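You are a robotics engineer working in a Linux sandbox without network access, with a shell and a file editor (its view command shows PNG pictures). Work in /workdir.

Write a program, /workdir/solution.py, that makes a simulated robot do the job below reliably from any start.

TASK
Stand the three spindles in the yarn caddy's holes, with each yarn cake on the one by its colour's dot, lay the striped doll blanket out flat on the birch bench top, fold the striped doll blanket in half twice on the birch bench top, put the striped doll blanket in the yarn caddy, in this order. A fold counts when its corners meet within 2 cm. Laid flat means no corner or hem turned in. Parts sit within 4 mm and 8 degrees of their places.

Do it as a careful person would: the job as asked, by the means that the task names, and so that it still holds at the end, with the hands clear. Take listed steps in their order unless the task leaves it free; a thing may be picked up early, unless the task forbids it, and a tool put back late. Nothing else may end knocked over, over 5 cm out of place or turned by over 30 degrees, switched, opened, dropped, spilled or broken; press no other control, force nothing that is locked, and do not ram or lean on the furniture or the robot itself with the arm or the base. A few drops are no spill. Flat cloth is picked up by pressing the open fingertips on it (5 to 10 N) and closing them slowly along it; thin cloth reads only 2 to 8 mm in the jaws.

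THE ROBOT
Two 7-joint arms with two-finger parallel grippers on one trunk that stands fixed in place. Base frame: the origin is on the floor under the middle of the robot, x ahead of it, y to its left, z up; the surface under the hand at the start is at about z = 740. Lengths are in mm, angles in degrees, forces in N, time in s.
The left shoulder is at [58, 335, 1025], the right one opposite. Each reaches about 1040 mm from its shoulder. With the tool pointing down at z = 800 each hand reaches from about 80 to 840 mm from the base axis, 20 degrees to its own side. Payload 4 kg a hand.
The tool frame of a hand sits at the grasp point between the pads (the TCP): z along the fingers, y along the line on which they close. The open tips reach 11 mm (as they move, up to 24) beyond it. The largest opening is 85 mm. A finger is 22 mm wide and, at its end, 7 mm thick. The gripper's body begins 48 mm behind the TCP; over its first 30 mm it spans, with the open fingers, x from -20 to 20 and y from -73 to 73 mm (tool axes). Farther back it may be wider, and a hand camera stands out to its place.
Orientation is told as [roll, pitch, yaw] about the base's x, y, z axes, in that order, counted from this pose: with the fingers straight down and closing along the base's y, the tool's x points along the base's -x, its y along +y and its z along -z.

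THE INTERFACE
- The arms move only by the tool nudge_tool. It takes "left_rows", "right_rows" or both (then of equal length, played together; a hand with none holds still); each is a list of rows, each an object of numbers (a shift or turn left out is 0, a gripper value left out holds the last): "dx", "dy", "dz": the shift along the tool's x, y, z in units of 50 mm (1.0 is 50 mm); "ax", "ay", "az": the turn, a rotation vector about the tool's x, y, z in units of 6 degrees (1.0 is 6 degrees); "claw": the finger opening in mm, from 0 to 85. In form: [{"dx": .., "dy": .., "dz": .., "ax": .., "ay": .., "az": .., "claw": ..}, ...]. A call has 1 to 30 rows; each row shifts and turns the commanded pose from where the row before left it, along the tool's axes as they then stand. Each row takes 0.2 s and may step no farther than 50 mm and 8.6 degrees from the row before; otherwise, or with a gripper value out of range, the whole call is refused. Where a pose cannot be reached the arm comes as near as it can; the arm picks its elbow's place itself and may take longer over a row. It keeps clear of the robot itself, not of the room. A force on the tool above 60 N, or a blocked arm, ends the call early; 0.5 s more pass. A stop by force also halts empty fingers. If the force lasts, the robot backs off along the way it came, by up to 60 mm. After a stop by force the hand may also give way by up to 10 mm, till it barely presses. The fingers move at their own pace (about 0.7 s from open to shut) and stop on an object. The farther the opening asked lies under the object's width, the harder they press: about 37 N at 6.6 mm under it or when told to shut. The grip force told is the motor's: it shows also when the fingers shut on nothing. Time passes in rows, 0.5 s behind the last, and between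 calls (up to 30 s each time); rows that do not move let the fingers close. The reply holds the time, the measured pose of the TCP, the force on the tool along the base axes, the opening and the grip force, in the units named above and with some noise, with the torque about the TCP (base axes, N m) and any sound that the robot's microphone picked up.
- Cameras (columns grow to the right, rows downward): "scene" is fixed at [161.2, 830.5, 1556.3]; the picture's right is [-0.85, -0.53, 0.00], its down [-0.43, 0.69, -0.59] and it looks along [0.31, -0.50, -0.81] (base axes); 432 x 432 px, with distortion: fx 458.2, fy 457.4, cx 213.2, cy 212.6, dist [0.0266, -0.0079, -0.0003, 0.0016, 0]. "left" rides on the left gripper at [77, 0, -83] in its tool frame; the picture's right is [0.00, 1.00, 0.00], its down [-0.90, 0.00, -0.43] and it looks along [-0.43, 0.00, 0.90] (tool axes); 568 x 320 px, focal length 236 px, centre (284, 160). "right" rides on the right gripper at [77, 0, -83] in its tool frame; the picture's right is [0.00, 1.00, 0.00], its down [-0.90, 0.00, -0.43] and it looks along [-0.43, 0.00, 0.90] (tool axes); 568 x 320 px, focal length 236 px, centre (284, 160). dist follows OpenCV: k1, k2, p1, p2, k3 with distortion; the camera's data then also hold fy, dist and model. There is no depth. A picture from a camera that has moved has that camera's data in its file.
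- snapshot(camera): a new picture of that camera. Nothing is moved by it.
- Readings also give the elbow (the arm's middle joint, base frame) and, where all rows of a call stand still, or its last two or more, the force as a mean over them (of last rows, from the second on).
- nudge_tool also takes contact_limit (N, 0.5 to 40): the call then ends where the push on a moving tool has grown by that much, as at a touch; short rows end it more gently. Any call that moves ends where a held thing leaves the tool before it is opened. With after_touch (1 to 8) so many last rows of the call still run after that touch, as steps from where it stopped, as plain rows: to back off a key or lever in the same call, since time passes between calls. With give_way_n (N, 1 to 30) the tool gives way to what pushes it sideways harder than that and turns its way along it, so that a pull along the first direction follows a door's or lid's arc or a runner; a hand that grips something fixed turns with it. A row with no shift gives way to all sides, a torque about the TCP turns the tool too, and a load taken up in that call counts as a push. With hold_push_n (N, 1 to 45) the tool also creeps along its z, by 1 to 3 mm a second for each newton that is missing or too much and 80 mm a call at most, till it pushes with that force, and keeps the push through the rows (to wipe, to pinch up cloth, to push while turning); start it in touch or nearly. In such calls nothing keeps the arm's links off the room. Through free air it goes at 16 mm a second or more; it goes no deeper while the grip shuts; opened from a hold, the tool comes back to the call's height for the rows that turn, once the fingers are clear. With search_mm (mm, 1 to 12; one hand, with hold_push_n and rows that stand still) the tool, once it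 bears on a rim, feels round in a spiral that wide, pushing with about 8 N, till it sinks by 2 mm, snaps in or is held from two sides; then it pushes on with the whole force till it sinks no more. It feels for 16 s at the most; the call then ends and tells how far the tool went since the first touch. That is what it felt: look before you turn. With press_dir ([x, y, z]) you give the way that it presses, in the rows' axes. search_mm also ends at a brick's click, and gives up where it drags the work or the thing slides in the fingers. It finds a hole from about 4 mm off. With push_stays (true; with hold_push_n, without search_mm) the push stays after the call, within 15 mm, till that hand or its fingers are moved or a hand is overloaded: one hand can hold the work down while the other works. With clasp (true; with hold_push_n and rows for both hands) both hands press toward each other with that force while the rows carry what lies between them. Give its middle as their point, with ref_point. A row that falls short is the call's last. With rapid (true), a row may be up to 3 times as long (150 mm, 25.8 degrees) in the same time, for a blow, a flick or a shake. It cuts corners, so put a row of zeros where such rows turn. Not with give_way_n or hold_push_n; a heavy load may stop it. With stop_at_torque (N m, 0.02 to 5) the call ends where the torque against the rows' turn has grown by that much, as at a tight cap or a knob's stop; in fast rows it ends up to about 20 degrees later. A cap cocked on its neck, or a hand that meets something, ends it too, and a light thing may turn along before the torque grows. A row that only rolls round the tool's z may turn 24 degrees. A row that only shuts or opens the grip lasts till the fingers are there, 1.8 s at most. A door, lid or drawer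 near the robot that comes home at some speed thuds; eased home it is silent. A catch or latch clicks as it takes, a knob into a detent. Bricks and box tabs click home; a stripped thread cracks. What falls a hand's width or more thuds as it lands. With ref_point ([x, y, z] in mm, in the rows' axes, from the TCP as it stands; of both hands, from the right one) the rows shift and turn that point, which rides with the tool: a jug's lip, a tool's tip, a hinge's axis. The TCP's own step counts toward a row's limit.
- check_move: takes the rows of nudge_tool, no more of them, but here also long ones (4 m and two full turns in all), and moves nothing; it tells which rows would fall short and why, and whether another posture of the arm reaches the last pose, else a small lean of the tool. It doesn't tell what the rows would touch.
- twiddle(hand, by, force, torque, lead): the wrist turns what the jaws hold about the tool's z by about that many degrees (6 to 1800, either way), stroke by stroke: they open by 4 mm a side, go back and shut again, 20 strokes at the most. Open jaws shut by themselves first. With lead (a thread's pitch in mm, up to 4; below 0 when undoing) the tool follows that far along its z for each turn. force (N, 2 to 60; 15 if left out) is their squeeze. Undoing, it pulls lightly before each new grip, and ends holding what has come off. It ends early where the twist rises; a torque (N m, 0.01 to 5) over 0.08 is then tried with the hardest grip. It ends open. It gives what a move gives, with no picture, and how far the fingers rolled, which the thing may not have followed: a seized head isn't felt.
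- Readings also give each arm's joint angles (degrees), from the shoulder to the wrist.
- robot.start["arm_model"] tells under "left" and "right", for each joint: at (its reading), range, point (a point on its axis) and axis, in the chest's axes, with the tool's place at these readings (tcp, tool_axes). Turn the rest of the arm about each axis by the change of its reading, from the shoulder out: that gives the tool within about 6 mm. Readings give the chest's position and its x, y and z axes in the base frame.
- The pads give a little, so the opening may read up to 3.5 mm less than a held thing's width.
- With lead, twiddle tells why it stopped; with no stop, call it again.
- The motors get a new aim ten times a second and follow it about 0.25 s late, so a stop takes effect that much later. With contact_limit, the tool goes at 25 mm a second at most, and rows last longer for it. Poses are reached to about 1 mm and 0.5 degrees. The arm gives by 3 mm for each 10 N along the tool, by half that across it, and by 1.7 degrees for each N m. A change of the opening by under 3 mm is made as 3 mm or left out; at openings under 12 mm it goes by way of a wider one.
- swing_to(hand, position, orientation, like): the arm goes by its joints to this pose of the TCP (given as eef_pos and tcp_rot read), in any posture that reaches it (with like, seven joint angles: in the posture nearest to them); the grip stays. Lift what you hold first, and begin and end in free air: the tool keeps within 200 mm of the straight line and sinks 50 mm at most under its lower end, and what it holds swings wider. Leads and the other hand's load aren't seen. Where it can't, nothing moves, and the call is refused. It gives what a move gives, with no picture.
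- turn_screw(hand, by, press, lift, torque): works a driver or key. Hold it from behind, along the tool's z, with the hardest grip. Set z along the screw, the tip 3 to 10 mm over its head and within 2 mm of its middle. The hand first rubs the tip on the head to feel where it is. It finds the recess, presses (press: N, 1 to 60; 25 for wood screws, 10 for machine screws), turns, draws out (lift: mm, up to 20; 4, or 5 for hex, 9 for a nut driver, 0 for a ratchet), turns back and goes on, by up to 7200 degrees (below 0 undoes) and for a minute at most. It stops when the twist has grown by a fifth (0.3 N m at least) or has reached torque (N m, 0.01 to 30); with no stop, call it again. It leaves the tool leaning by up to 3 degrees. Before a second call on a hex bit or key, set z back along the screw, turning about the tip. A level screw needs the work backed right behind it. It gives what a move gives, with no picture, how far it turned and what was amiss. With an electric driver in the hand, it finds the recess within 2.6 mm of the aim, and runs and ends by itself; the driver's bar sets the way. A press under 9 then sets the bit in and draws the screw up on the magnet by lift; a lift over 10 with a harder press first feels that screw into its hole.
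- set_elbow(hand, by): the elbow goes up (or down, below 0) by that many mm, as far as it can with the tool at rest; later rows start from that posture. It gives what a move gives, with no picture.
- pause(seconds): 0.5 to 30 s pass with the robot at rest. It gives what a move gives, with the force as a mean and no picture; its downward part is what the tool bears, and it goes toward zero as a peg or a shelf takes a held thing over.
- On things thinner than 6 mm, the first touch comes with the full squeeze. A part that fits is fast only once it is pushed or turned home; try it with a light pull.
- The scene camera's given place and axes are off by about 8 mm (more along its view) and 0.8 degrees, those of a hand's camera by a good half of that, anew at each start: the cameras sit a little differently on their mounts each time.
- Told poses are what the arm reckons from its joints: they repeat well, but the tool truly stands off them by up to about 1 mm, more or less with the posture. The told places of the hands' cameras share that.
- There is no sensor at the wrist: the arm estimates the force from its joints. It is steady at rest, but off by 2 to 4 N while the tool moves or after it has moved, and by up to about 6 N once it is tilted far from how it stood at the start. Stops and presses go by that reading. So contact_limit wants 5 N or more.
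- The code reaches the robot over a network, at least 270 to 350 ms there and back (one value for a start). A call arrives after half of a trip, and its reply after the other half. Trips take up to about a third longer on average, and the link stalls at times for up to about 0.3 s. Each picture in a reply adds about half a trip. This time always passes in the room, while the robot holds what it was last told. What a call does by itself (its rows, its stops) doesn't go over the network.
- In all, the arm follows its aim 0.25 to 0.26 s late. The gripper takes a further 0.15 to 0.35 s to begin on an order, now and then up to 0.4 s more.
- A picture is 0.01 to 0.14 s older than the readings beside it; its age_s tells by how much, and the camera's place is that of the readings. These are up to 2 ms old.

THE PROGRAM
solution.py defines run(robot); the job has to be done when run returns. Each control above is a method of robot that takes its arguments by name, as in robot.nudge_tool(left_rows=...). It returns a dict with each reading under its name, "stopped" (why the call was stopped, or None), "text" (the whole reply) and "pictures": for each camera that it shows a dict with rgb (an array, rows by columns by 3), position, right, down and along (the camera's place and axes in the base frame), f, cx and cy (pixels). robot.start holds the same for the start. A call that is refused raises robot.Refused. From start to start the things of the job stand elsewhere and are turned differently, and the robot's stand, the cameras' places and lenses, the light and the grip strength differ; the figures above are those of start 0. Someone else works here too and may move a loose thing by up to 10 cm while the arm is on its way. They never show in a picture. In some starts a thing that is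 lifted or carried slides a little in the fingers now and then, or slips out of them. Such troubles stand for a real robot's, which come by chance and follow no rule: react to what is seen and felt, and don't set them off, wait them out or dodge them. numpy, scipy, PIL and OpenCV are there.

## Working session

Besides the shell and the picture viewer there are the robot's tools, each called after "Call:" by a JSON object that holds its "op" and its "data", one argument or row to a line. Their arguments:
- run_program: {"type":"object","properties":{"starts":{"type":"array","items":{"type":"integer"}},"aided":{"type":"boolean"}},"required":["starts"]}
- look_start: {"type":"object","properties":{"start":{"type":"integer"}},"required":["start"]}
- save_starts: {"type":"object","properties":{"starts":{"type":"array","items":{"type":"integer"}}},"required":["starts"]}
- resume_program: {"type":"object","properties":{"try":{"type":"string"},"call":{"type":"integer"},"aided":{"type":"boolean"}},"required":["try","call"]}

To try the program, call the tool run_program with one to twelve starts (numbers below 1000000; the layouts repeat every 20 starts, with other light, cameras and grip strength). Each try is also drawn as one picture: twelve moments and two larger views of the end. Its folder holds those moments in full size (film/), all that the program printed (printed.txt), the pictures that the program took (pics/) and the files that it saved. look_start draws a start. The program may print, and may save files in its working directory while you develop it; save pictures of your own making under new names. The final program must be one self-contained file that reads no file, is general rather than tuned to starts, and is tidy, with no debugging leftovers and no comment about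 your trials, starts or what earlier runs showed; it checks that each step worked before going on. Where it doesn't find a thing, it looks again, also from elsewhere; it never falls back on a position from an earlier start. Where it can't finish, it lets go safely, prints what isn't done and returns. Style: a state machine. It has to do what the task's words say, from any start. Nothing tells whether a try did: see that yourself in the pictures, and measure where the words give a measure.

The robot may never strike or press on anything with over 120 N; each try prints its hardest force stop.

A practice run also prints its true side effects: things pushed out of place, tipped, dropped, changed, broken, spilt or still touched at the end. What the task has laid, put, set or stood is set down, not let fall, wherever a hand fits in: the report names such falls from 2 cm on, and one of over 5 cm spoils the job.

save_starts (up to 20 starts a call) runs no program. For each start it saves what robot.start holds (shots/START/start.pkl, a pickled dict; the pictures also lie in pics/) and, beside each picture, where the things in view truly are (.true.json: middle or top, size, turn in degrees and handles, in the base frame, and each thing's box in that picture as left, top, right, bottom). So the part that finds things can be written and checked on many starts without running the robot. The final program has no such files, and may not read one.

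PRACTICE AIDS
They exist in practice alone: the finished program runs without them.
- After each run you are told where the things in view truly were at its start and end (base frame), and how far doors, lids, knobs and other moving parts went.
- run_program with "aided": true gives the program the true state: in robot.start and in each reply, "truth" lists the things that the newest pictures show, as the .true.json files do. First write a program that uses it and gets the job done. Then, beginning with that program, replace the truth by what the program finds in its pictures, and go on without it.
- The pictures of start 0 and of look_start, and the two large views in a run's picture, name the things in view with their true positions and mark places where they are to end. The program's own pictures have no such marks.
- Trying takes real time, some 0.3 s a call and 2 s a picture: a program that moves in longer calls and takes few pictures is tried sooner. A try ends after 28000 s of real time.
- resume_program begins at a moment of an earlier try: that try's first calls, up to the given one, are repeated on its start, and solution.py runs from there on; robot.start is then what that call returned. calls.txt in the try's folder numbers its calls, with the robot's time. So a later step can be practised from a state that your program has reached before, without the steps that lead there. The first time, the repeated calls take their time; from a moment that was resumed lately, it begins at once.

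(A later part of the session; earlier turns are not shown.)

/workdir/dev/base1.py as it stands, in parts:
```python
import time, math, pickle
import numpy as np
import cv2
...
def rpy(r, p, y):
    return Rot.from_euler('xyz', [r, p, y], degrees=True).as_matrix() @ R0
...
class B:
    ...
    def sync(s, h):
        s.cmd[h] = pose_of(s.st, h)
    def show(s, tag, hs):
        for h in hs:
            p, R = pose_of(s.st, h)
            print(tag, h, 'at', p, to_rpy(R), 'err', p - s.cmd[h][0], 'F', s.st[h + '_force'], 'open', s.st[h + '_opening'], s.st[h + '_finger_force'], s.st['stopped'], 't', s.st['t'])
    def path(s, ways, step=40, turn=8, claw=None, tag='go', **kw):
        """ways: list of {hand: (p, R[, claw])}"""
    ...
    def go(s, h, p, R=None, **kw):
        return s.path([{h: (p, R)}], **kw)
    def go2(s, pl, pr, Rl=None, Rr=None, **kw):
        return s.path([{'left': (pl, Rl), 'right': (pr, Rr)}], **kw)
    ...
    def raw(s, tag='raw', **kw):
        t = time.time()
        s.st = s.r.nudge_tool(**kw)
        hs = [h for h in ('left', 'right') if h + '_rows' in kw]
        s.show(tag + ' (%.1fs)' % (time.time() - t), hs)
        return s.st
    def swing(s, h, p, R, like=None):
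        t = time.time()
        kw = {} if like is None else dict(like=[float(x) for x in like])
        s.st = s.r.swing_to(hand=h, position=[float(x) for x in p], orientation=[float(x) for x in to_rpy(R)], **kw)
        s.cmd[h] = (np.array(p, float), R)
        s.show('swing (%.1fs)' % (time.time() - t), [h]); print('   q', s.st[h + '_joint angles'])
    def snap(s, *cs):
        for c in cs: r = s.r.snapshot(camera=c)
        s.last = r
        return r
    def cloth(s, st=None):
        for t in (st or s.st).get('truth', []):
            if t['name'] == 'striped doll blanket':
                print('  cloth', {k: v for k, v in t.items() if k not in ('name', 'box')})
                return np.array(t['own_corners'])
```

View /workdir/tmp/m.png

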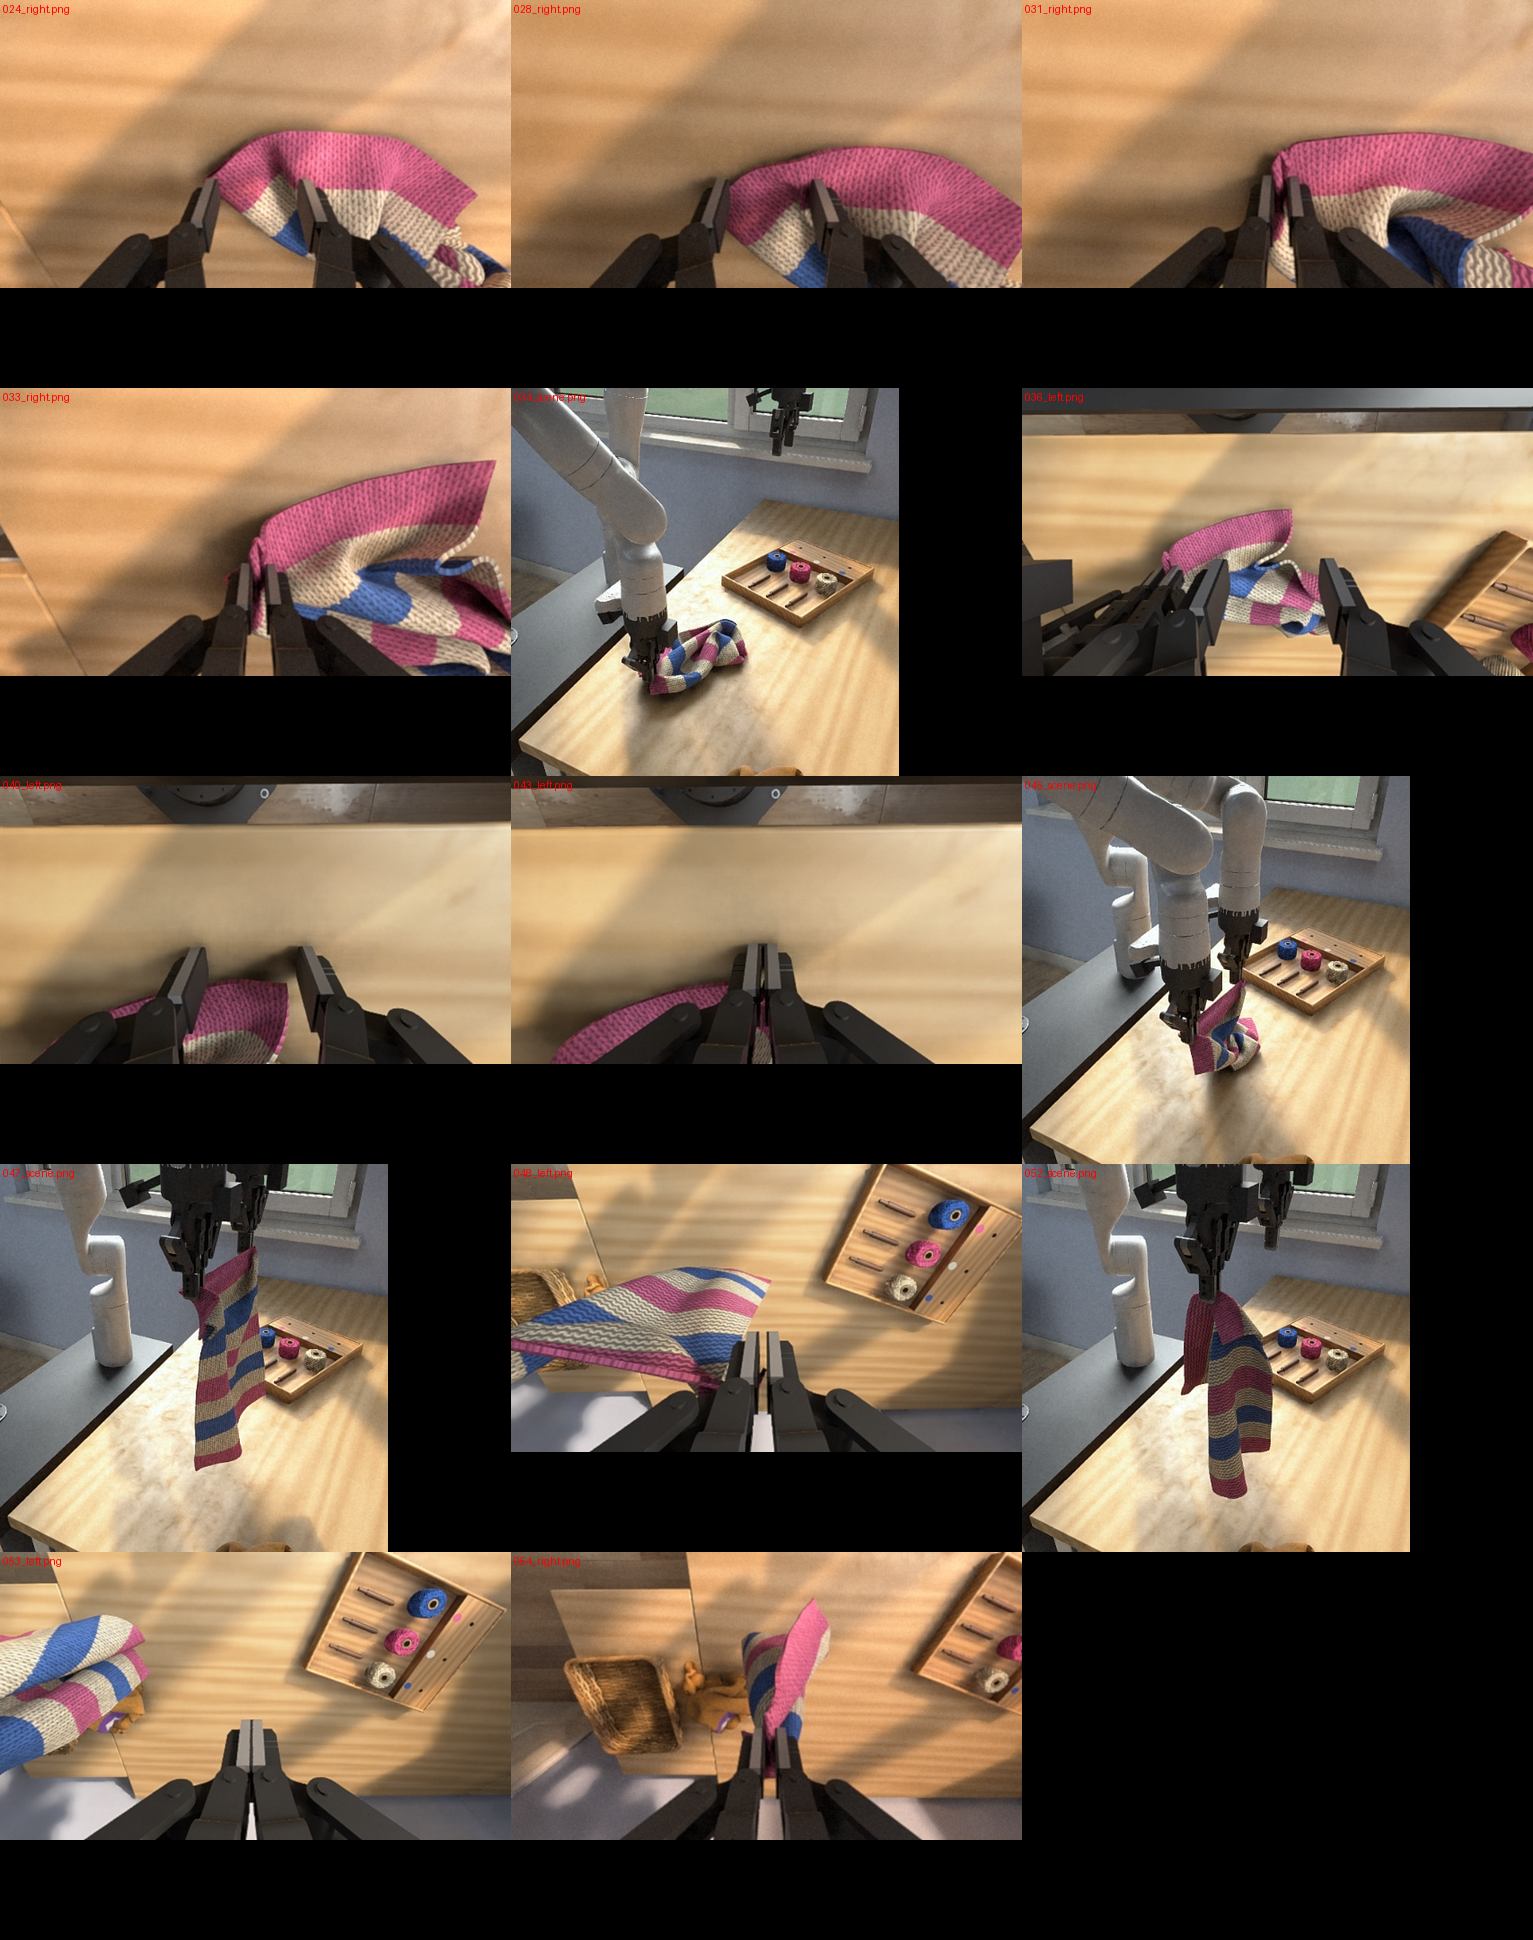

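```bash
cd /workdir && cat > dev/e2.py <<'EOF'
def tip(o):
    return float(np.interp(o, [0, 20, 40, 50, 60, 70, 85], [24, 23.7, 22, 20.5, 18.5, 16, 11]))
def pinch(b, h, p, yaw, o=50, press=1.5):
    R = rpy(0, 0, yaw)
    b.go(h, [p[0], p[1], 810], R, claw=o)
    b.snap(h)
    b.go(h, [p[0], p[1], 740 + tip(o) + 1], step=15)
    ways = [{h: ([p[0], p[1], 740 + tip(c) + 1], None, c)} for c in np.arange(o - 6, -1, -6)]
    b.path(ways)
    b.raw(**{h + '_rows': [{'claw': 0}]})
    b.snap(h); b.cloth()
def run(robot):
    b = B(robot)
    C = b.cloth()
    A = C[3]
    hem = np.array([-0.55, 0.83]); side = np.array([0.83, 0.55])
    yaw = math.degrees(math.atan2(hem[1], hem[0])) - 90   # y axis along hem at this yaw
    b.go('right', [330, 40, 900], rpy(0, 0, 90 + yaw), claw=50)
    pinch(b, 'right', A[:2] + 16 * hem + 16 * side, 90 + yaw)
    b.go('right', [330, -20, 800], rpy(0, 0, 90)); b.snap('right', 'scene')
    C = b.cloth(); Bc = C[2]
    b.go('left', [Bc[0], Bc[1] + 20, 900], rpy(0, 0, -90), claw=50)
    b.snap('left')
    C = b.cloth(); Bc = C[2]
    hem = C[3][:2] - Bc[:2]; hem /= np.linalg.norm(hem); side = np.array([-hem[1], hem[0]])
    yaw = math.degrees(math.atan2(-hem[1], -hem[0])) - 180
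    pinch(b, 'left', Bc[:2] + 16 * hem + 16 * side, yaw)
    b.go2([400, 200, 900], [400, 0, 900], rpy(0, 0, -90), rpy(0, 0, 90), step=25); b.snap('scene'); b.cloth()
    b.go2([600, 200, 1100], [600, 0, 1100], step=25); b.snap('scene', 'left'); b.cloth()
    for d in (105, 110, 115, 120):
        b.go2([600, 100 + d, 1100], [600, 100 - d, 1100], step=25); b.cloth()
        if b.st['right_force'][1] - b.st['left_force'][1] > 4: break
    b.snap('scene', 'left', 'right')
    for x, z in ((620, 1050), (560, 980), (480, 900), (400, 830), (350, 790), (320, 772)):
        b.go2([x, 100 + d, z], [x, 100 - d, z], step=20); b.cloth()
    b.snap('scene', 'left', 'right')
    b.raw(left_rows=[{'claw': 50}], right_rows=[{'claw': 50}]); b.cloth()
    b.go2([320, 100 + d, 850], [320, 100 - d, 850], step=20); b.cloth()
    b.snap('scene', 'left', 'right')
    b.go2([400, 400, 1000], [470, 100, 1000], rpy(0, 0, -90), rpy(0, 10, 0)); b.cloth()
    b.snap('scene', 'right')
EOF
cat dev/base1.py dev/e2.py > solution.py
```

```text
(no output)
```

Call:
{"op": "run_program", "data": {
  "starts": [17],
  "aided": true
}}

```text
start 17: the program ran to its end; ended at 60 s after 47 calls; force stops 0; side effects: none; picture: runs/005_start17/film.png
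truly, at the start (base frame, mm): caddy spindle middle [385.0, 475.0, 752.0], turned -21.0 degrees; yarn cake middle [474.0, 542.0, 766.0], turned 159.0 degrees; caddy spindle middle [441.0, 454.0, 752.0], turned -21.0 degrees; yarn cake middle [548.0, 514.0, 766.0], turned 159.0 degrees; caddy spindle middle [497.0, 433.0, 752.0], turned -21.0 degrees; yarn cake middle [399.0, 570.0, 766.0], turned 159.0 degrees; striped doll blanket middle [397.0, 171.0, 765.0], its own corners [[412.0, 152.0, 743.0], [412.0, 260.0, 743.0], [352.0, 236.0, 758.0], [327.0, 44.0, 743.0]], 26% lying open; birch bench top top [585.0, 455.0, 740.0], turned -90.0 degrees; yarn caddy top [456.0, 496.0, 746.0], turned -21.0 degrees; yarn caddy middle [472.0, 537.0, 756.0], turned -21.0 degrees; orange jumper middle [613.0, -137.0, 769.0], its own corners (two of the hem, then the upper outer ends) [[719.0, -144.0, 744.0], [515.0, -207.0, 743.0], [559.0, -148.0, 743.0], [610.0, -86.0, 743.0]], the middle of its top edge [644.0, -191.0, 741.0], 17% lying open
truly, at the end (base frame, mm): caddy spindle middle [385.0, 475.0, 752.0], turned -21.0 degrees; yarn cake middle [474.0, 542.0, 766.0], turned 159.0 degrees; caddy spindle middle [441.0, 454.0, 752.0], turned -21.0 degrees; yarn cake middle [548.0, 514.0, 766.0], turned 159.0 degrees; caddy spindle middle [497.0, 433.0, 752.0], turned -21.0 degrees; yarn cake middle [399.0, 570.0, 766.0], turned 159.0 degrees; striped doll blanket middle [469.0, 187.0, 754.0], its own corners [[455.0, 223.0, 745.0], [532.0, 272.0, 780.0], [292.0, 217.0, 745.0], [509.0, 162.0, 759.0]], 34% lying open; birch bench top top [585.0, 455.0, 740.0], turned -90.0 degrees; yarn caddy top [456.0, 496.0, 746.0], turned -21.0 degrees; yarn caddy middle [472.0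, 537.0, 756.0], turned -21.0 degrees; orange jumper middle [613.0, -137.0, 769.0], its own corners (two of the hem, then the upper outer ends) [[719.0, -144.0, 744.0], [515.0, -207.0, 743.0], [559.0, -148.0, 743.0], [610.0, -86.0, 743.0]], the middle of its top edge [644.0, -191.0, 741.0], 17% lying open
  0.4  1. ] F [0.3, 0.1, -1.5] open 0.0 19.8 None t 47.3
  cloth {'centre': [490.0, 187.0, 758.0], 'corners': [[349.0, 195.0, 769.0], [551.0, 99.0, 762.0], [565.0, 293.0, 763.0], [350.0, 237.0, 768.0]], 'top_z': 794.0, 'own_corners': [[471.0, 226.0, 743.0], [570.0, 265.0, 774.0], [350.0, 237.0, 768.0], [519.0, 157.0, 759.0]], 'lies_open': 0.32}
go (4.4s) left at [320.2 220.1 773.4] [  0.3   0.  -90.1] err [0.2 0.1 1.4] F [1.0, -0.5, -0.2] open 3.9 24.6 None t 48.5
go (4.4s) right at [319.3 -20.5 772.8] [-1.1 -0.5 87.8] err [-0.7 -0.5  0.8] F [-0.2, 0.2, -0.6] open 0.0 19.9 None t 48.5
  cloth {'centre': [468.0, 188.0, 755.0], 'corners': [[320.0, 238.0, 750.0], [319.0, 195.0, 751.0], [540.0, 103.0, 758.0], [541.0, 296.0, 753.0]], 'top_z': 780.0, 'own_corners': [[454.0, 223.0, 745.0], [532.0, 271.0, 780.0], [320.0, 238.0, 750.0], [509.0, 163.0, 759.0]], 'lies_open': 0.33}
raw (6.4s) left at [320.3 220.1 773.4] [  0.2   0.  -89.8] err [0.3 0.1 1.4] F [0.8, -0.6, -0.2] open 49.7 0.0 None t 52.2
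raw (6.4s) right at [319.8 -20.1 773.3] [-1.  -0.6 87.8] err [-0.2 -0.1  1.3] F [-0.3, 0.3, -1.9] open 49.9 0.1 None t 52.2
  cloth {'centre': [469.0, 187.0, 755.0], 'corners': [[298.0, 221.0, 755.0], [308.0, 185.0, 763.0], [540.0, 103.0, 757.0], [541.0, 296.0, 753.0]], 'top_z': 780.0, 'own_corners': [[455.0, 223.0, 745.0], [533.0, 272.0, 780.0], [298.0, 221.0, 755.0], [509.0, 162.0, 759.0]], 'lies_open': 0.34}
go (4.1s) left at [320.3 220.  851.3] [  0.3   0.  -89.8] err [0.3 0.  1.3] F [0.2, -0.5, -1.7] open 49.7 0.0 None t 53.8
go (4.1s) right at [319.6 -19.8 852. ] [-1.1 -0.6 87.8] err [-0.4  0.2  2. ] F [-0.1, -1.3, -1.6] open 49.9 0.0 None t 53.8
  cloth {'centre': [469.0, 187.0, 754.0], 'corners': [[292.0, 217.0, 745.0], [306.0, 183.0, 758.0], [540.0, 103.0, 757.0], [541.0, 296.0, 753.0]], 'top_z': 780.0, 'own_corners': [[455.0, 223.0, 745.0], [532.0, 272.0, 780.0], [292.0, 217.0, 745.0], [509.0, 162.0, 759.0]], 'lies_open': 0.34}
go (3.2s) left at [ 401.1  400.5 1001.1] [ -0.1  -0.3 -89.8] err [1.1 0.5 1.1] F [0.4, 0.0, -1.3] open 49.7 0.0 None t 58.7
go (3.2s) right at [ 468.9  100.7 1001.3] [-0.3 10.1 -0.1] err [-1.1  0.7  1.3] F [-0.2, -1.2, -1.5] open 49.9 0.1 None t 58.7
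  cloth {'centre': [469.0, 187.0, 754.0], 'corners': [[292.0, 217.0, 745.0], [306.0, 183.0, 758.0], [540.0, 103.0, 757.0], [541.0, 296.0, 753.0]], 'top_z': 780.0, 'own_corners': [[455.0, 223.0, 745.0], [532.0, 272.0, 780.0], [292.0, 217.0, 745.0], [509.0, 162.0, 759.0]], 'lies_open': 0.34}
```

```bash
cd /workdir; cat > dev/last.sh <<'EOF'
#!/bin/bash
# montage of the newest run's own pictures
d=$(ls -d runs/*/ | tail -1)
echo $d
cat $d/printed.txt | sed -e "s/'centre'.*'top_z'/top/" -e 's/\.0\b//g' | cut -c1-${1:-200} | grep -v '^left_\|^right_\|^chest'
python3 dev/mont2.py tmp/m.png $(ls $d/pics/*.png | grep -v '/000_')
EOF
chmod +x dev/last.sh
cat > dev/mont2.py <<'EOF'
import sys
from PIL import Image, ImageDraw
def mont(files, out, H=260, W=1560):
    ims=[]
    for f in files:
        i=Image.open(f).convert('RGB'); i=i.resize((int(i.width*H/i.height),H),Image.LANCZOS)
        ImageDraw.Draw(i).text((3,3),f.split('/')[-1],fill=(255,0,0)); ims.append(i)
    x=y=0; pos=[]
    for i in ims:
        if x+i.width>W: x=0; y+=H
        pos.append((x,y)); x+=i.width
    M=Image.new('RGB',(W,y+H))
    for i,p in zip(ims,pos): M.paste(i,p)
    M.save(out)
if __name__=='__main__':
    import os
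    mont(sys.argv[2:], sys.argv[1], int(os.environ.get('H',216)))
EOF
dev/last.sh
```

```text
runs/005_start17/
  cloth {top: 812, 'own_corners': [[412, 152, 743], [412, 260, 743], [352, 236, 758], [327, 44, 743]], 'lies_open': 0.26}
go (3.5s) right at [333.8  43.2 909.2] [ -0.2  -0.3 112.3] err [3.8 3.2 9.2] F [0.5, -0.3, -0.7] open 50.4 0.2 None t 4.2
go (0.8s) right at [331.2  43.7 902.6] [ -0.2  -0.1 112.9] err [ -0.3 -22.4  92.6] F [-1, -0.3, -1.1] open 50.4 0 None t 5.2
go (2.0s) right at [329.9  57.2 810.5] [ -0.4   0.  111.9] err [-1.6 -8.9 49. ] F [-1.1, 0.6, -0.8] open 50.4 0 None t 7.9
go (1.2s) right at [330.5  58.5 796.9] [ -0.5  -0.1 111.9] err [-1.  -7.6 31.9] F [0.3, -1.1, -1.7] open 44.5 0 None t 9.5
raw (1.4s) right at [330.3  58.5 796.7] [ -0.4  -0.1 111.9] err [-0.2  0.  -0.2] F [0.3, -1.1, -1.6] open 0 19.5 None t 11.1
  cloth {top: 812, 'own_corners': [[412, 152, 743], [412, 260, 743], [352, 236, 758], [327, 44, 743]], 'lies_open': 0.26}
go (1.5s) right at [330.1 -20.3 799.9] [ 0.2 -0.1 89.8] err [ 0.1 -0.3 -0.1] F [-0.1, -0.3, -0.7] open 0 19.7 None t 13
  cloth {top: 812, 'own_corners': [[412, 152, 743], [412, 260, 743], [352, 236, 758], [327, 44, 743]], 'lies_open': 0.26}
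go (3.4s) left at [352.2 256.2 899.6] [ -0.2  -0.1 -89.9] err [ 0.2  0.2 -0.4] F [-0.5, 0.2, -0.6] open 50.4 0.1 None t 17.4
  cloth {top: 812, 'own_corners': [[412, 152, 743], [412, 260, 743], [352, 236, 758], [327, 44, 743]], 'lies_open': 0.26}
go (2.7s) left at [366.  218.4 809.9] [ -0.2   0.2 -97.5] err [ 0.2  0.3 -0.1] F [0.4, 0.1, -0.2] open 50.4 0 None t 19.5
go (6.9s) left at [365.4 218.8 763. ] [ -0.1   0.1 -97.6] err [-0.4  0.7  1.5] F [0.2, 0.3, 3.8] open 50.4 1.1 None t 22.5
go (12.5s) left at [365.8 218.4 766.6] [  0.1   0.1 -97.3] err [-0.   0.3  1.6] F [-0.7, 0.9, 5.5] open 5.2 10.6 None t 26.2
raw (5.5s) left at [365.5 218.4 766.5] [  0.    0.  -97.3] err [-0.3  0.3  1.5] F [-0.7, 0.6, 5.4] open 4.4 24.9 None t 27.6
  cloth {top: 797, 'own_corners': [[415, 149, 743], [433, 258, 743], [367, 236, 744], [325, 45, 743]], 'lies_open': 0.25}
go (9.4s) left at [400.1 199.8 900.2] [  0.2   0.  -90.1] err [ 0.1 -0.2  0.2] F [-0.3, 0.7, -1.6] open 4.4 24.7 None t 30.4
go (9.4s) right at [401.    0.1 900.1] [ 0.3  0.1 89.9] err [1.  0.1 0.1] F [-0.7, -1.6, -0.8] open 0 19.6 None t 30.4
  cloth {top: 897, 'own_corners': [[415, 149, 743], [433, 258, 743], [400, 218, 877], [323, 46, 743]], 'lies_open': 0.21}
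go (6.9s) left at [467.8 200.1 966.9] [  0.2   0.  -90.1] err [-132.2    0.1 -133.1] F [0.6, 0.6, -1.3] open 4.4 24.8 None t 32.6
go (6.9s) right at [448.8  -0.7 949. ] [ 0.   0.  89.4] err [-151.2   -0.7 -151. ] F [-0.1, -0.8, -0.8] open 0 20.1 None t 32.6
  cloth {top: 962, 'own_corners': [[415, 149, 743], [450, 262, 743], [467, 218, 944], [370, 87, 743]], 'lies_open': 0.16}
go (3.6s) left at [481.5 200.8 981.4] [  0.1   0.1 -90.1] err [-118.5   -4.2 -118.6] F [0.5, 0.8, -1.4] open 4.4 24.6 None t 34.7
go (3.6s) right at [449.3  -0.2 951.5] [-0.1  0.  89.4] err [-150.7    4.8 -148.5] F [-0.8, -0.2, -1.1] open 0 20 None t 34.7
  cloth {top: 977, 'own_corners': [[415, 149, 743], [466, 262, 743], [481, 219, 958], [389, 126, 743]], 'lies_open': 0.15}
go (3.7s) left at [494.7 201.8 995.3] [  0.1   0.1 -90.1] err [-105.3   -8.2 -104.7] F [1.1, 0.4, -2.1] open 4.4 24.6 None t 35.7
go (3.7s) right at [450.7  -1.  953.5] [-0.4 -0.1 89.1] err [-149.3    9.  -146.5] F [-0.1, 0.4, -1.2] open 0 19.7 None t 35.7
  cloth {top: 991, 'own_corners': [[415, 149, 743], [469, 263, 743], [494, 219, 972], [418, 123, 743]], 'lies_open': 0.15}
go (3.5s) left at [ 507.   203.2 1006.2] [  0.2   0.1 -90.1] err [-93.  -11.8 -93.8] F [0.4, 0.8, -1.4] open 4.4 25.2 None t 36.7
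go (3.5s) right at [452.1  -1.6 955.3] [-0.4 -0.1 89.1] err [-147.9   13.4 -144.7] F [-0.3, 0.8, -2] open 0 19.5 None t 36.7
  cloth {top: 1002, 'own_corners': [[399, 160, 756], [471, 263, 743], [506, 221, 983], [466, 134, 745]], 'lies_open': 0.16}
go (3.6s) left at [ 516.7  205.5 1016.6] [  0.2   0.1 -90.1] err [-83.3 -14.5 -83.4] F [0.7, -0.1, -0.9] open 4.4 24.2 None t 37.8
go (3.6s) right at [452.1  -1.4 956.2] [-0.4 -0.1 88.6] err [-147.9   18.6 -143.8] F [0.3, 0.5, -1.7] open 0 19.7 None t 37.8
  cloth {top: 1012, 'own_corners': [[414, 191, 773], [523, 264, 748], [516, 223, 994], [496, 142, 756]], 'lies_open': 0.16}
go (4.0s) left at [ 527.1  206.9 1019.7] [  0.2   0.1 -90.1] err [-92.9 -13.1 -30.3] F [0.3, -1.4, -2.4] open 4.4 24.5 None t 40.4
go (4.0s) right at [453.4  -2.1 957.3] [-0.4 -0.1 88.6] err [-166.6   17.9  -92.7] F [-0.4, -0.2, -1.7] open 0 20.7 None t 40.4
  cloth {top: 1015, 'own_corners': [[470, 227, 750], [581, 277, 756], [526, 225, 997], [515, 142, 770]], 'lies_open': 0.17}
go (3.1s) left at [ 532.1  209.4 1013.5] [  0.2   0.1 -90.1] err [-27.9 -10.6  33.5] F [1.4, -0.3, -1.8] open 4.4 24.5 None t 41.5
go (3.1s) right at [455.2  -2.5 958.3] [-0.6 -0.3 88.3] err [-104.8   17.5  -21.7] F [-0.5, -0.5, -1.8] open 0 19.3 None t 41.5
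  cloth {top: 1009, 'own_corners': [[473, 228, 748], [597, 253, 745], [532, 227, 990], [520, 147, 769]], 'lies_open': 0.18}
go (5.3s) left at [502.2 214.8 948.3] [  0.2   0.1 -90.1] err [22.2 -5.2 48.3] F [0.4, 0.6, 0.2] open 4.4 25.2 None t 43.2
go (5.3s) right at [463.1 -10.3 931.6] [-1.  -0.5 87.8] err [-16.9   9.7  31.6] F [-0.7, -0.9, -1.2] open 0 19.5 None t 43.2
  cloth {top: 944, 'own_corners': [[474, 228, 749], [598, 259, 743], [502, 232, 925], [524, 151, 760]], 'lies_open': 0.23}
go (9.8s) left at [400.3 220.  831. ] [  0.2   0.1 -90.1] err [0.3 0.  1. ] F [-0.8, -0.5, -0.5] open 4.4 25.3 None t 45.6
go (9.8s) right at [399.2 -20.1 831. ] [-1.1 -0.5 87.8] err [-0.8 -0.1  1. ] F [0.5, -0.1, -1.9] open 0 19.2 None t 45.6
  cloth {top: 830, 'own_corners': [[474, 228, 749], [597, 259, 747], [400, 238, 808], [524, 151, 759]], 'lies_open': 0.28}
go (6.5s) left at [350.1 219.4 790.9] [  0.3   0.  -90.1] err [ 0.1 -0.6  0.9] F [0.7, 0.2, 0.1] open 4.4 23.9 None t 47.3
go (6.5s) right at [349.  -19.6 791. ] [-1.1 -0.5 87.8] err [-1.   0.4  1. ] F [0.3, 0.1, -1.5] open 0 19.8 None t 47.3
  cloth {top: 794, 'own_corners': [[471, 226, 743], [570, 265, 774], [350, 237, 768], [519, 157, 759]], 'lies_open': 0.32}
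go (4.4s) left at [320.2 220.1 773.4] [  0.3   0.  -90.1] err [0.2 0.1 1.4] F [1, -0.5, -0.2] open 3.9 24.6 None t 48.5
go (4.4s) right at [319.3 -20.5 772.8] [-1.1 -0.5 87.8] err [-0.7 -0.5  0.8] F [-0.2, 0.2, -0.6] open 0 19.9 None t 48.5
  cloth {top: 780, 'own_corners': [[454, 223, 745], [532, 271, 780], [320, 238, 750], [509, 163, 759]], 'lies_open': 0.33}
raw (6.4s) left at [320.3 220.1 773.4] [  0.2   0.  -89.8] err [0.3 0.1 1.4] F [0.8, -0.6, -0.2] open 49.7 0 None t 52.2
raw (6.4s) right at [319.8 -20.1 773.3] [-1.  -0.6 87.8] err [-0.2 -0.1  1.3] F [-0.3, 0.3, -1.9] open 49.9 0.1 None t 52.2
  cloth {top: 780, 'own_corners': [[455, 223, 745], [533, 272, 780], [298, 221, 755], [509, 162, 759]], 'lies_open': 0.34}
go (4.1s) left at [320.3 220.  851.3] [  0.3   0.  -89.8] err [0.3 0.  1.3] F [0.2, -0.5, -1.7] open 49.7 0 None t 53.8
go (4.1s) right at [319.6 -19.8 852. ] [-1.1 -0.6 87.8] err [-0.4  0.2  2. ] F [-0.1, -1.3, -1.6] open 49.9 0 None t 53.8
  cloth {top: 780, 'own_corners': [[455, 223, 745], [532, 272, 780], [292, 217, 745], [509, 162, 759]], 'lies_open': 0.34}
go (3.2s) left at [ 401.1  400.5 1001.1] [ -0.1  -0.3 -89.8] err [1.1 0.5 1.1] F [0.4, 0, -1.3] open 49.7 0 None t 58.7
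go (3.2s) right at [ 468.9  100.7 1001.3] [-0.3 10.1 -0.1] err [-1.1  0.7  1.3] F [-0.2, -1.2, -1.5] open 49.9 0.1 None t 58.7
  cloth {top: 780, 'own_corners': [[455, 223, 745], [532, 272, 780], [292, 217, 745], [509, 162, 759]], 'lies_open': 0.34}
```

View /workdir/tmp/m.png

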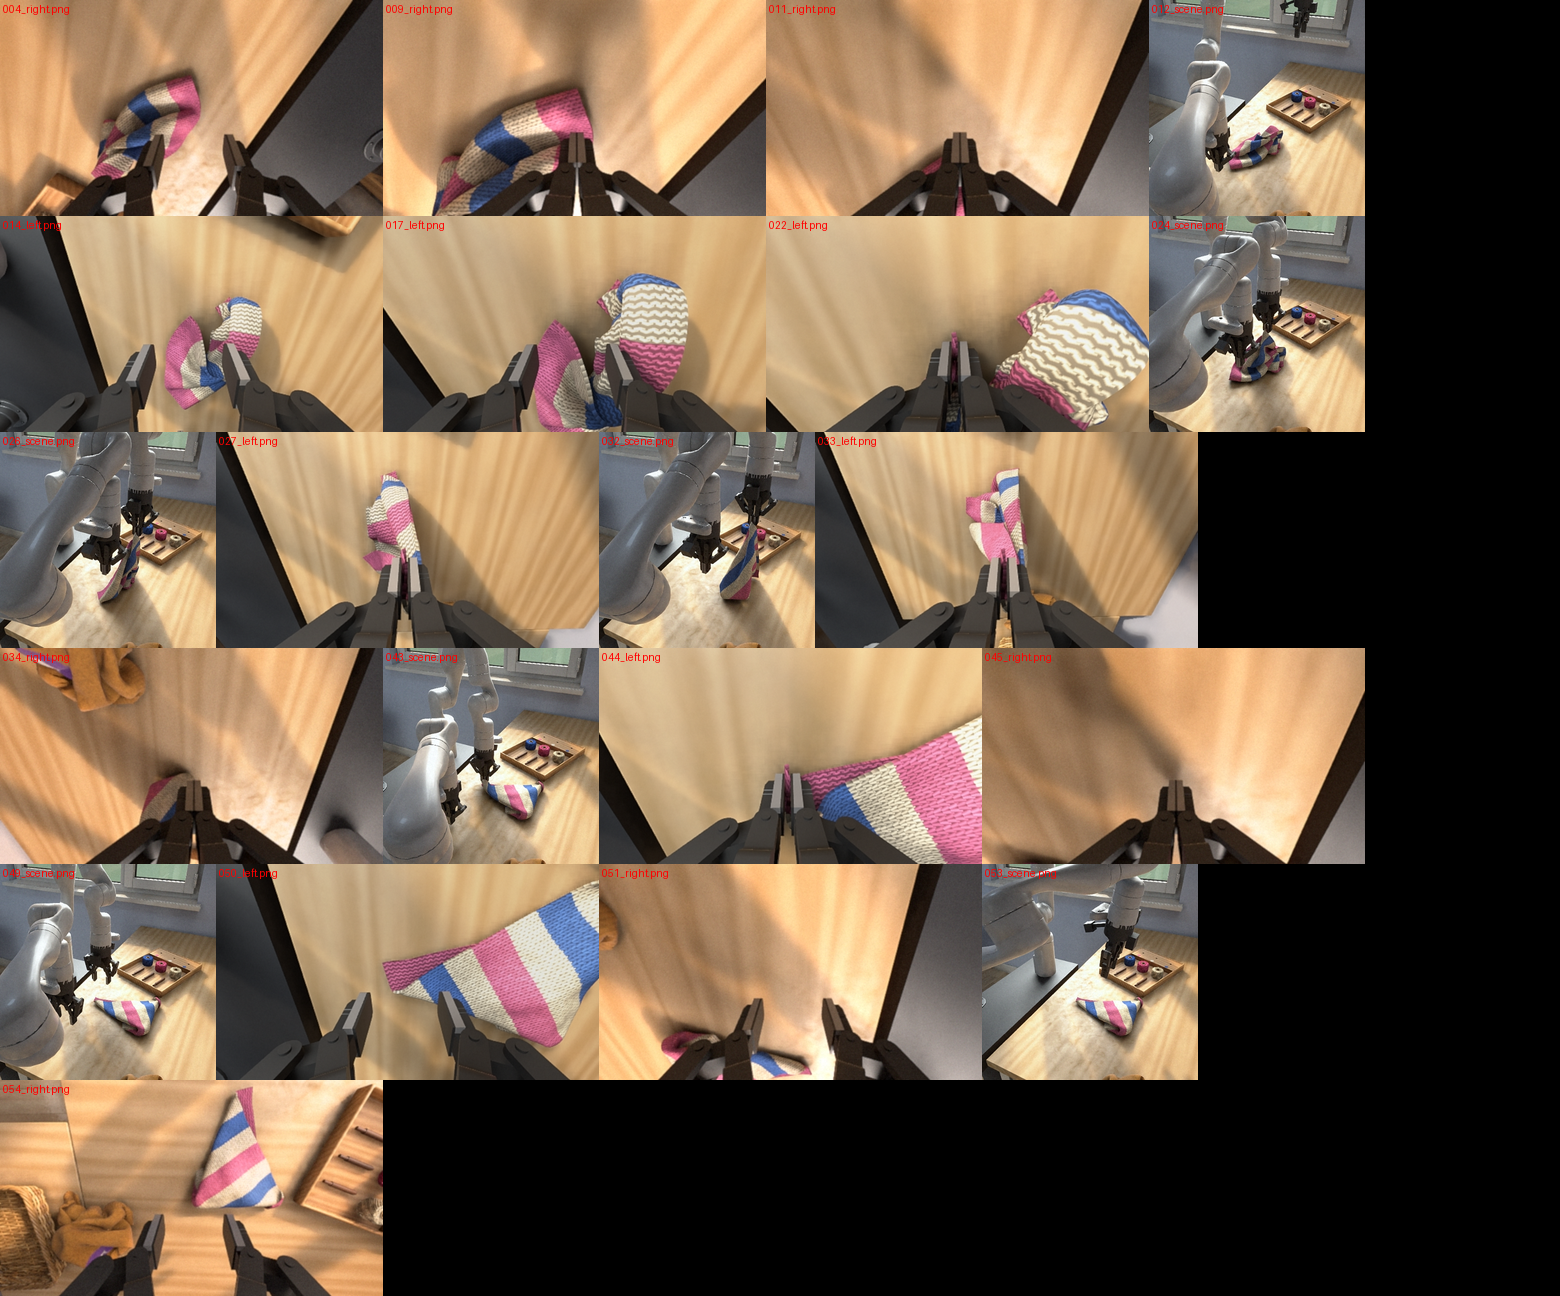

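```bash
cd /workdir && python3 - <<'EOF'
import re
s=open('dev/base1.py').read()
s=s.replace("import time, math, pickle\n","import time, math, pickle, builtins\n_LOG=open('log.txt','w')\ndef print(*a):\n    builtins.print(*a,file=_LOG,flush=True)\n")
s=s.replace("s.st['stopped'], 't', s.st['t'])","(s.st['stopped'] or '')[:70], 't', s.st['t'], 'q', np.round(s.st[h+'_joint angles']).astype(int), 'el', int(s.st[h+'_elbow'][2]))")
s=s.replace("; print('   q', s.st[h + '_joint angles'])","")
open('dev/base1.py','w').write(s)
EOF
cat > dev/e3.py <<'EOF'
def run(robot):
    b = B(robot)
    for y in (0, 30, 60, 90, 120):
        b.go('right', [330, 40, 950], rpy(0, 0, y))
    print(b.st['text'][-400:])
    print(robot.check_move(right_rows=[dict(dz=2)])['text'])
    for y in (90, 0):
        b.go('right', [330, 40, 950], rpy(0, 0, y))
    for i in range(4):
        b.raw(right_rows=[dict(az=-4)])
    b.sync('right')
    b.st = robot.set_elbow(hand='right', by=300); b.show('elbow', ['right']); print(b.st['text'][-300:])
    b.swing('right', [330, 40, 950], rpy(0, 0, 90), like=[52, 25, 0, 90, 0, 65, 50])
    print(b.st['text'][-300:])
    b.go('right', [330, 40, 820])
    b.go('right', [600, 0, 1100])
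    b.go('right', [700, 0, 800])
    b.go('right', [300, 0, 800])
    b.go('right', [330, 40, 950])
    b.swing('right', [400, -100, 1000], rpy(0, 0, 180), like=[52, 25, 0, 90, 0, 65, -50])
    b.swing('left', [500, 550, 950], rpy(0, -75, 0) @ np.diag([-1, -1, 1.]), like=[-20, 30, 0, 140, 0, -70, 90])
    b.snap('scene', 'left')
    b.go('left', [500, 550, 880])
    b.go('left', [560, 500, 880])
    b.snap('scene', 'left')
EOF
cat dev/base1.py dev/e3.py > solution.py
cat > dev/last.sh <<'EOF'
#!/bin/bash
d=$(ls -d runs/*/ | tail -1)
echo $d
cat $d/printed.txt $(find $d -name log.txt) | sed -e "s/'centre'.*'top_z'/top/" -e 's/\.0\b//g' -e 's/  */ /g' | cut -c1-${1:-220}
python3 dev/mont2.py tmp/m.png $(ls $d/pics/*.png | grep -v '/000_')
EOF
```

```text
(no output)
```

Call:
{"op": "run_program", "data": {
  "starts": [17]
}}

```text
start 17: the program ran to its end; ended at 58 s after 27 calls; force stops 0; side effects: none; picture: runs/006_start17/film.png
truly, at the start (base frame, mm): caddy spindle middle [385.0, 475.0, 752.0], turned -21.0 degrees; yarn cake middle [474.0, 542.0, 766.0], turned 159.0 degrees; caddy spindle middle [441.0, 454.0, 752.0], turned -21.0 degrees; yarn cake middle [548.0, 514.0, 766.0], turned 159.0 degrees; caddy spindle middle [497.0, 433.0, 752.0], turned -21.0 degrees; yarn cake middle [399.0, 570.0, 766.0], turned 159.0 degrees; striped doll blanket middle [397.0, 171.0, 765.0], its own corners [[412.0, 152.0, 743.0], [412.0, 260.0, 743.0], [352.0, 236.0, 758.0], [327.0, 44.0, 743.0]], 26% lying open; birch bench top top [585.0, 455.0, 740.0], turned -90.0 degrees; yarn caddy top [456.0, 496.0, 746.0], turned -21.0 degrees; yarn caddy middle [472.0, 537.0, 756.0], turned -21.0 degrees; orange jumper middle [613.0,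 -137.0, 769.0], its own corners (two of the hem, then the upper outer ends) [[719.0, -144.0, 744.0], [515.0, -207.0, 743.0], [559.0, -148.0, 743.0], [610.0, -86.0, 743.0]], the middle of its top edge [644.0, -191.0, 741.0], 17% lying open
truly, at the end (base frame, mm): caddy spindle middle [385.0, 475.0, 752.0], turned -21.0 degrees; yarn cake middle [474.0, 542.0, 766.0], turned 159.0 degrees; caddy spindle middle [441.0, 454.0, 752.0], turned -21.0 degrees; yarn cake middle [548.0, 514.0, 766.0], turned 159.0 degrees; caddy spindle middle [497.0, 433.0, 752.0], turned -21.0 degrees; yarn cake middle [399.0, 570.0, 766.0], turned 159.0 degrees; striped doll blanket middle [397.0, 171.0, 765.0], its own corners [[412.0, 152.0, 743.0], [412.0, 260.0, 743.0], [352.0, 236.0, 758.0], [327.0, 44.0, 743.0]], 26% lying open; birch bench top top [585.0, 455.0, 740.0], turned -90.0 degrees; yarn caddy top [456.0, 496.0, 746.0], turned -21.0 degrees; yarn caddy middle [472.0, 537.0, 756.0], turned -21.0 degrees; orange jumper middle [613.0, -137.0, 769.0], its own corners (two of the hem, then the upper outer ends) [[719.0, -144.0, 744.0], [515.0, -207.0, 743.0], [559.0, -148.0, 743.0], [610.0, -86.0, 743.0]], the middle of its top edge [644.0, -191.0, 741.0], 17% lying open; low basket middle [618.0, -345.0, 770.0], turned -87.0 degrees
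```

```bash
cd /workdir; H=400 dev/last.sh; ls runs/006*
```

```text
runs/006_start17/
go (1.6s) right at [329.9 39.8 949.6] [ 0. -0.1 0.1] err [-0.1 -0.2 -0.4] F [-0.1, 1.3, -1.2] open 85.3 0.2 t 1.1 q [ 54 25 1 92 0 62 127] el 1405
go (1.9s) right at [330.6 39.9 950. ] [ 0. -0.1 30. ] err [ 0.6 -0.1 0. ] F [0.4, -0.2, 0.3] open 85.3 0 t 2.8 q [ 49 26 -7 92 4 62 153] el 1405
go (2.0s) right at [329.9 39.9 950.2] [ 0.1 -0.2 60. ] err [-0.1 -0.1 0.2] F [-0.1, -1.7, -0.5] open 85.3 0 t 4.5 q [ 37 28 -24 92 12 63 175] el 1398
go (1.7s) right at [330.8 40. 950.1] [-0. -0.4 89.7] err [0.8 0. 0.1] F [0.5, 0, -0.4] open 85.3 0 t 6.2 q [ 13 48 -76 91 47 79 175] el 1314
go (2.4s) right at [328.5 39.5 949.1] [ -0.2 0. 112.1] err [-1.5 -0.5 -0.9] F [-1.3, -0.1, -0.8] open 85.3 0.1 t 8 q [ 20 79 -118 92 77 118 175] el 1107
s: [19.5, 79.4, -118.4, 91.6, 77.4, 117.5, 175.2]
right_elbow: [454, -206, 1107.9]
right hand out of reach, approached as far as the arm can: row 4 (row 4: joint 6, 7 at its end (1 is at the shoulder); short by 2 mm and 8 degrees)
right joints allow a turn about the tool's z of: [360, 0]
chest position: [0.1, -0, 1024.7]
chest axes: [[1, 0, 0], [0, 1, 0], [0, 0, 1]]
every row is in reach
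go (1.5s) right at [328.2 39.7 949.6] [-0.2 -0.2 82.1] err [-1.8 -0.3 -0.4] F [-0.4, 0.8, -1.3] open 85.3 0 t 10 q [ 14 67 -102 92 67 101 152] el 1195
go (2.9s) right at [328.2 39.3 949.1] [ 0. 0. -7.9] err [-1.8 -0.7 -0.9] F [-0.3, -1.6, -1.1] open 85.3 0.1 t 13.3 q [ 12 55 -87 91 55 87 70] el 1270
raw (2.0s) right at [328.8 39. 949.3] [ 0.3 -0.1 16.2] err [-1.2 -1. -0.7] F [-0.3, 0.2, -0.5] open 85.3 0 t 14.5 q [ 12 60 -94 92 60 92 91] el 1239
raw (1.4s) right at [328.4 39.6 949.2] [ 0.2 -0.4 40.2] err [-1.6 -0.4 -0.8] F [-0.2, -0.7, -0.9] open 85.3 0 t 15.8 q [ 13 64 -99 92 64 97 112] el 1212
raw (1.5s) right at [327.8 39.9 949.8] [ 0.1 -0.3 64.5] err [-2.2 -0.1 -0.2] F [-1, 0.3, -0.9] open 85.3 0 t 17 q [ 14 68 -104 92 68 102 133] el 1185
raw (1.3s) right at [328.1 39.1 948.9] [ 0. 0. 88.4] err [-1.9 -0.9 -1.1] F [-0.3, -0.3, -0.6] open 85.3 0.1 t 18.3 q [ 16 72 -109 91 71 107 155] el 1160
elbow right at [327.7 39.2 949.3] [-0.1 0. 88.1] err [-0.4 0.1 0.4] F [-0.2, -0.5, -0.9] open 85.3 0 t 20.6 q [ 14 45 -72 91 44 77 175] el 1326
ing: 85.3
right_finger_force: 0
right_joint angles: [14.3, 45, -72.5, 91.3, 44, 76.8, 175.4]
right_elbow: [347, -266.8, 1326.2]
right hand out of reach, approached as far as the arm can: row 1
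chest position: [0.1, -0, 1024.7]
chest axes: [[1, 0, 0], [0, 1, 0], [0, 0, 1]]
swing (3.4s) right at [329.4 39.6 950. ] [ 0. 0. 90.1] err [-0.6 -0.4 0. ] F [-1.2, 0.2, -2.3] open 85.3 0 t 22.8 q [ 14 65 -100 91 65 99 162] el 1207
1.2, 0.2, -2.3]
right_ft_torque: [-0.08, -0.25, -0.19]
right_opening: 85.3
right_finger_force: 0
right_joint angles: [13.7, 65.2, -99.8, 90.9, 64.7, 98.6, 161.5]
right_elbow: [431.9, -252.8, 1207]
chest position: [0.1, -0, 1024.7]
chest axes: [[1, 0, 0], [0, 1, 0], [0, 0, 1]]
go (2.0s) right at [329.4 39.8 819.9] [ 0.1 0.1 90.1] err [-0.6 -0.2 -0.1] F [0.2, -0.1, -0.6] open 85.3 0 t 24.4 q [ 14 76 -91 100 76 88 156] el 1132
go (3.7s) right at [445.6 22.7 940.3] [-0.2 -0.1 89.6] err [-154.4 22.7 -159.7] F [-0.7, -0.5, 0] open 85.3 0.1 t 26.8 q [ 13 81 -116 78 86 117 175] el 1099
go (1.9s) right at [447.4 21.3 939.1] [-0.3 -0.1 89.6] err [-252.6 21.3 139.1] F [-0.9, -0.6, -0.9] open 85.3 0.2 t 27.8 q [ 12 81 -116 78 86 117 175] el 1098
go (2.6s) right at [298.8 0.4 800.9] [-0.3 -0.1 89.7] err [-1.2 0.4 0.9] F [-0.7, -0.7, -0.2] open 85.3 0 t 30.1 q [ 11 82 -96 112 81 93 146] el 1089
go (1.8s) right at [329.4 40.6 950.4] [-0.2 -0.2 89.6] err [-0.6 0.6 0.4] F [-0.4, -1.2, -1.5] open 85.3 0 t 31.9 q [ 15 70 -106 91 69 104 158] el 1176
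swing (13.4s) right at [ 400.1 -100. 1000.2] [ 0.3 -0.1 -179.8] err [0.1 0. 0.2] F [-0.8, -1.4, -0.5] open 85.3 0.1 t 42.5 q [ 35 17 1 95 0 68 -34] el 1428
swing (12.0s) left at [499.5 550.5 950.1] [ 0.6 75. -179.4] err [-0.5 0.5 0.1] F [-2, -2.2, -3] open 85.3 0.1 t 53.3 q [-89 51 -44 140 45 -50 25] el 1291
go (1.4s) left at [499.8 550. 879.7] [ 0.4 75.1 -179.6] err [-0.2 0. -0.3] F [-1.3, -2.9, -2.3] open 85.3 0 t 55.5 q [-84 65 -36 139 47 -58 36] el 1207
go (1.2s) left at [560. 500. 880.3] [ 0.4 74.9 -179.6] err [0. 0. 0.3] F [-0.3, -2.4, -2.7] open 85.3 0 t 56.7 q [-69 66 -39 139 31 -66 40] el 1201
calls.txt
film
film.png
log.txt
pics
printed.txt
solution.py
```

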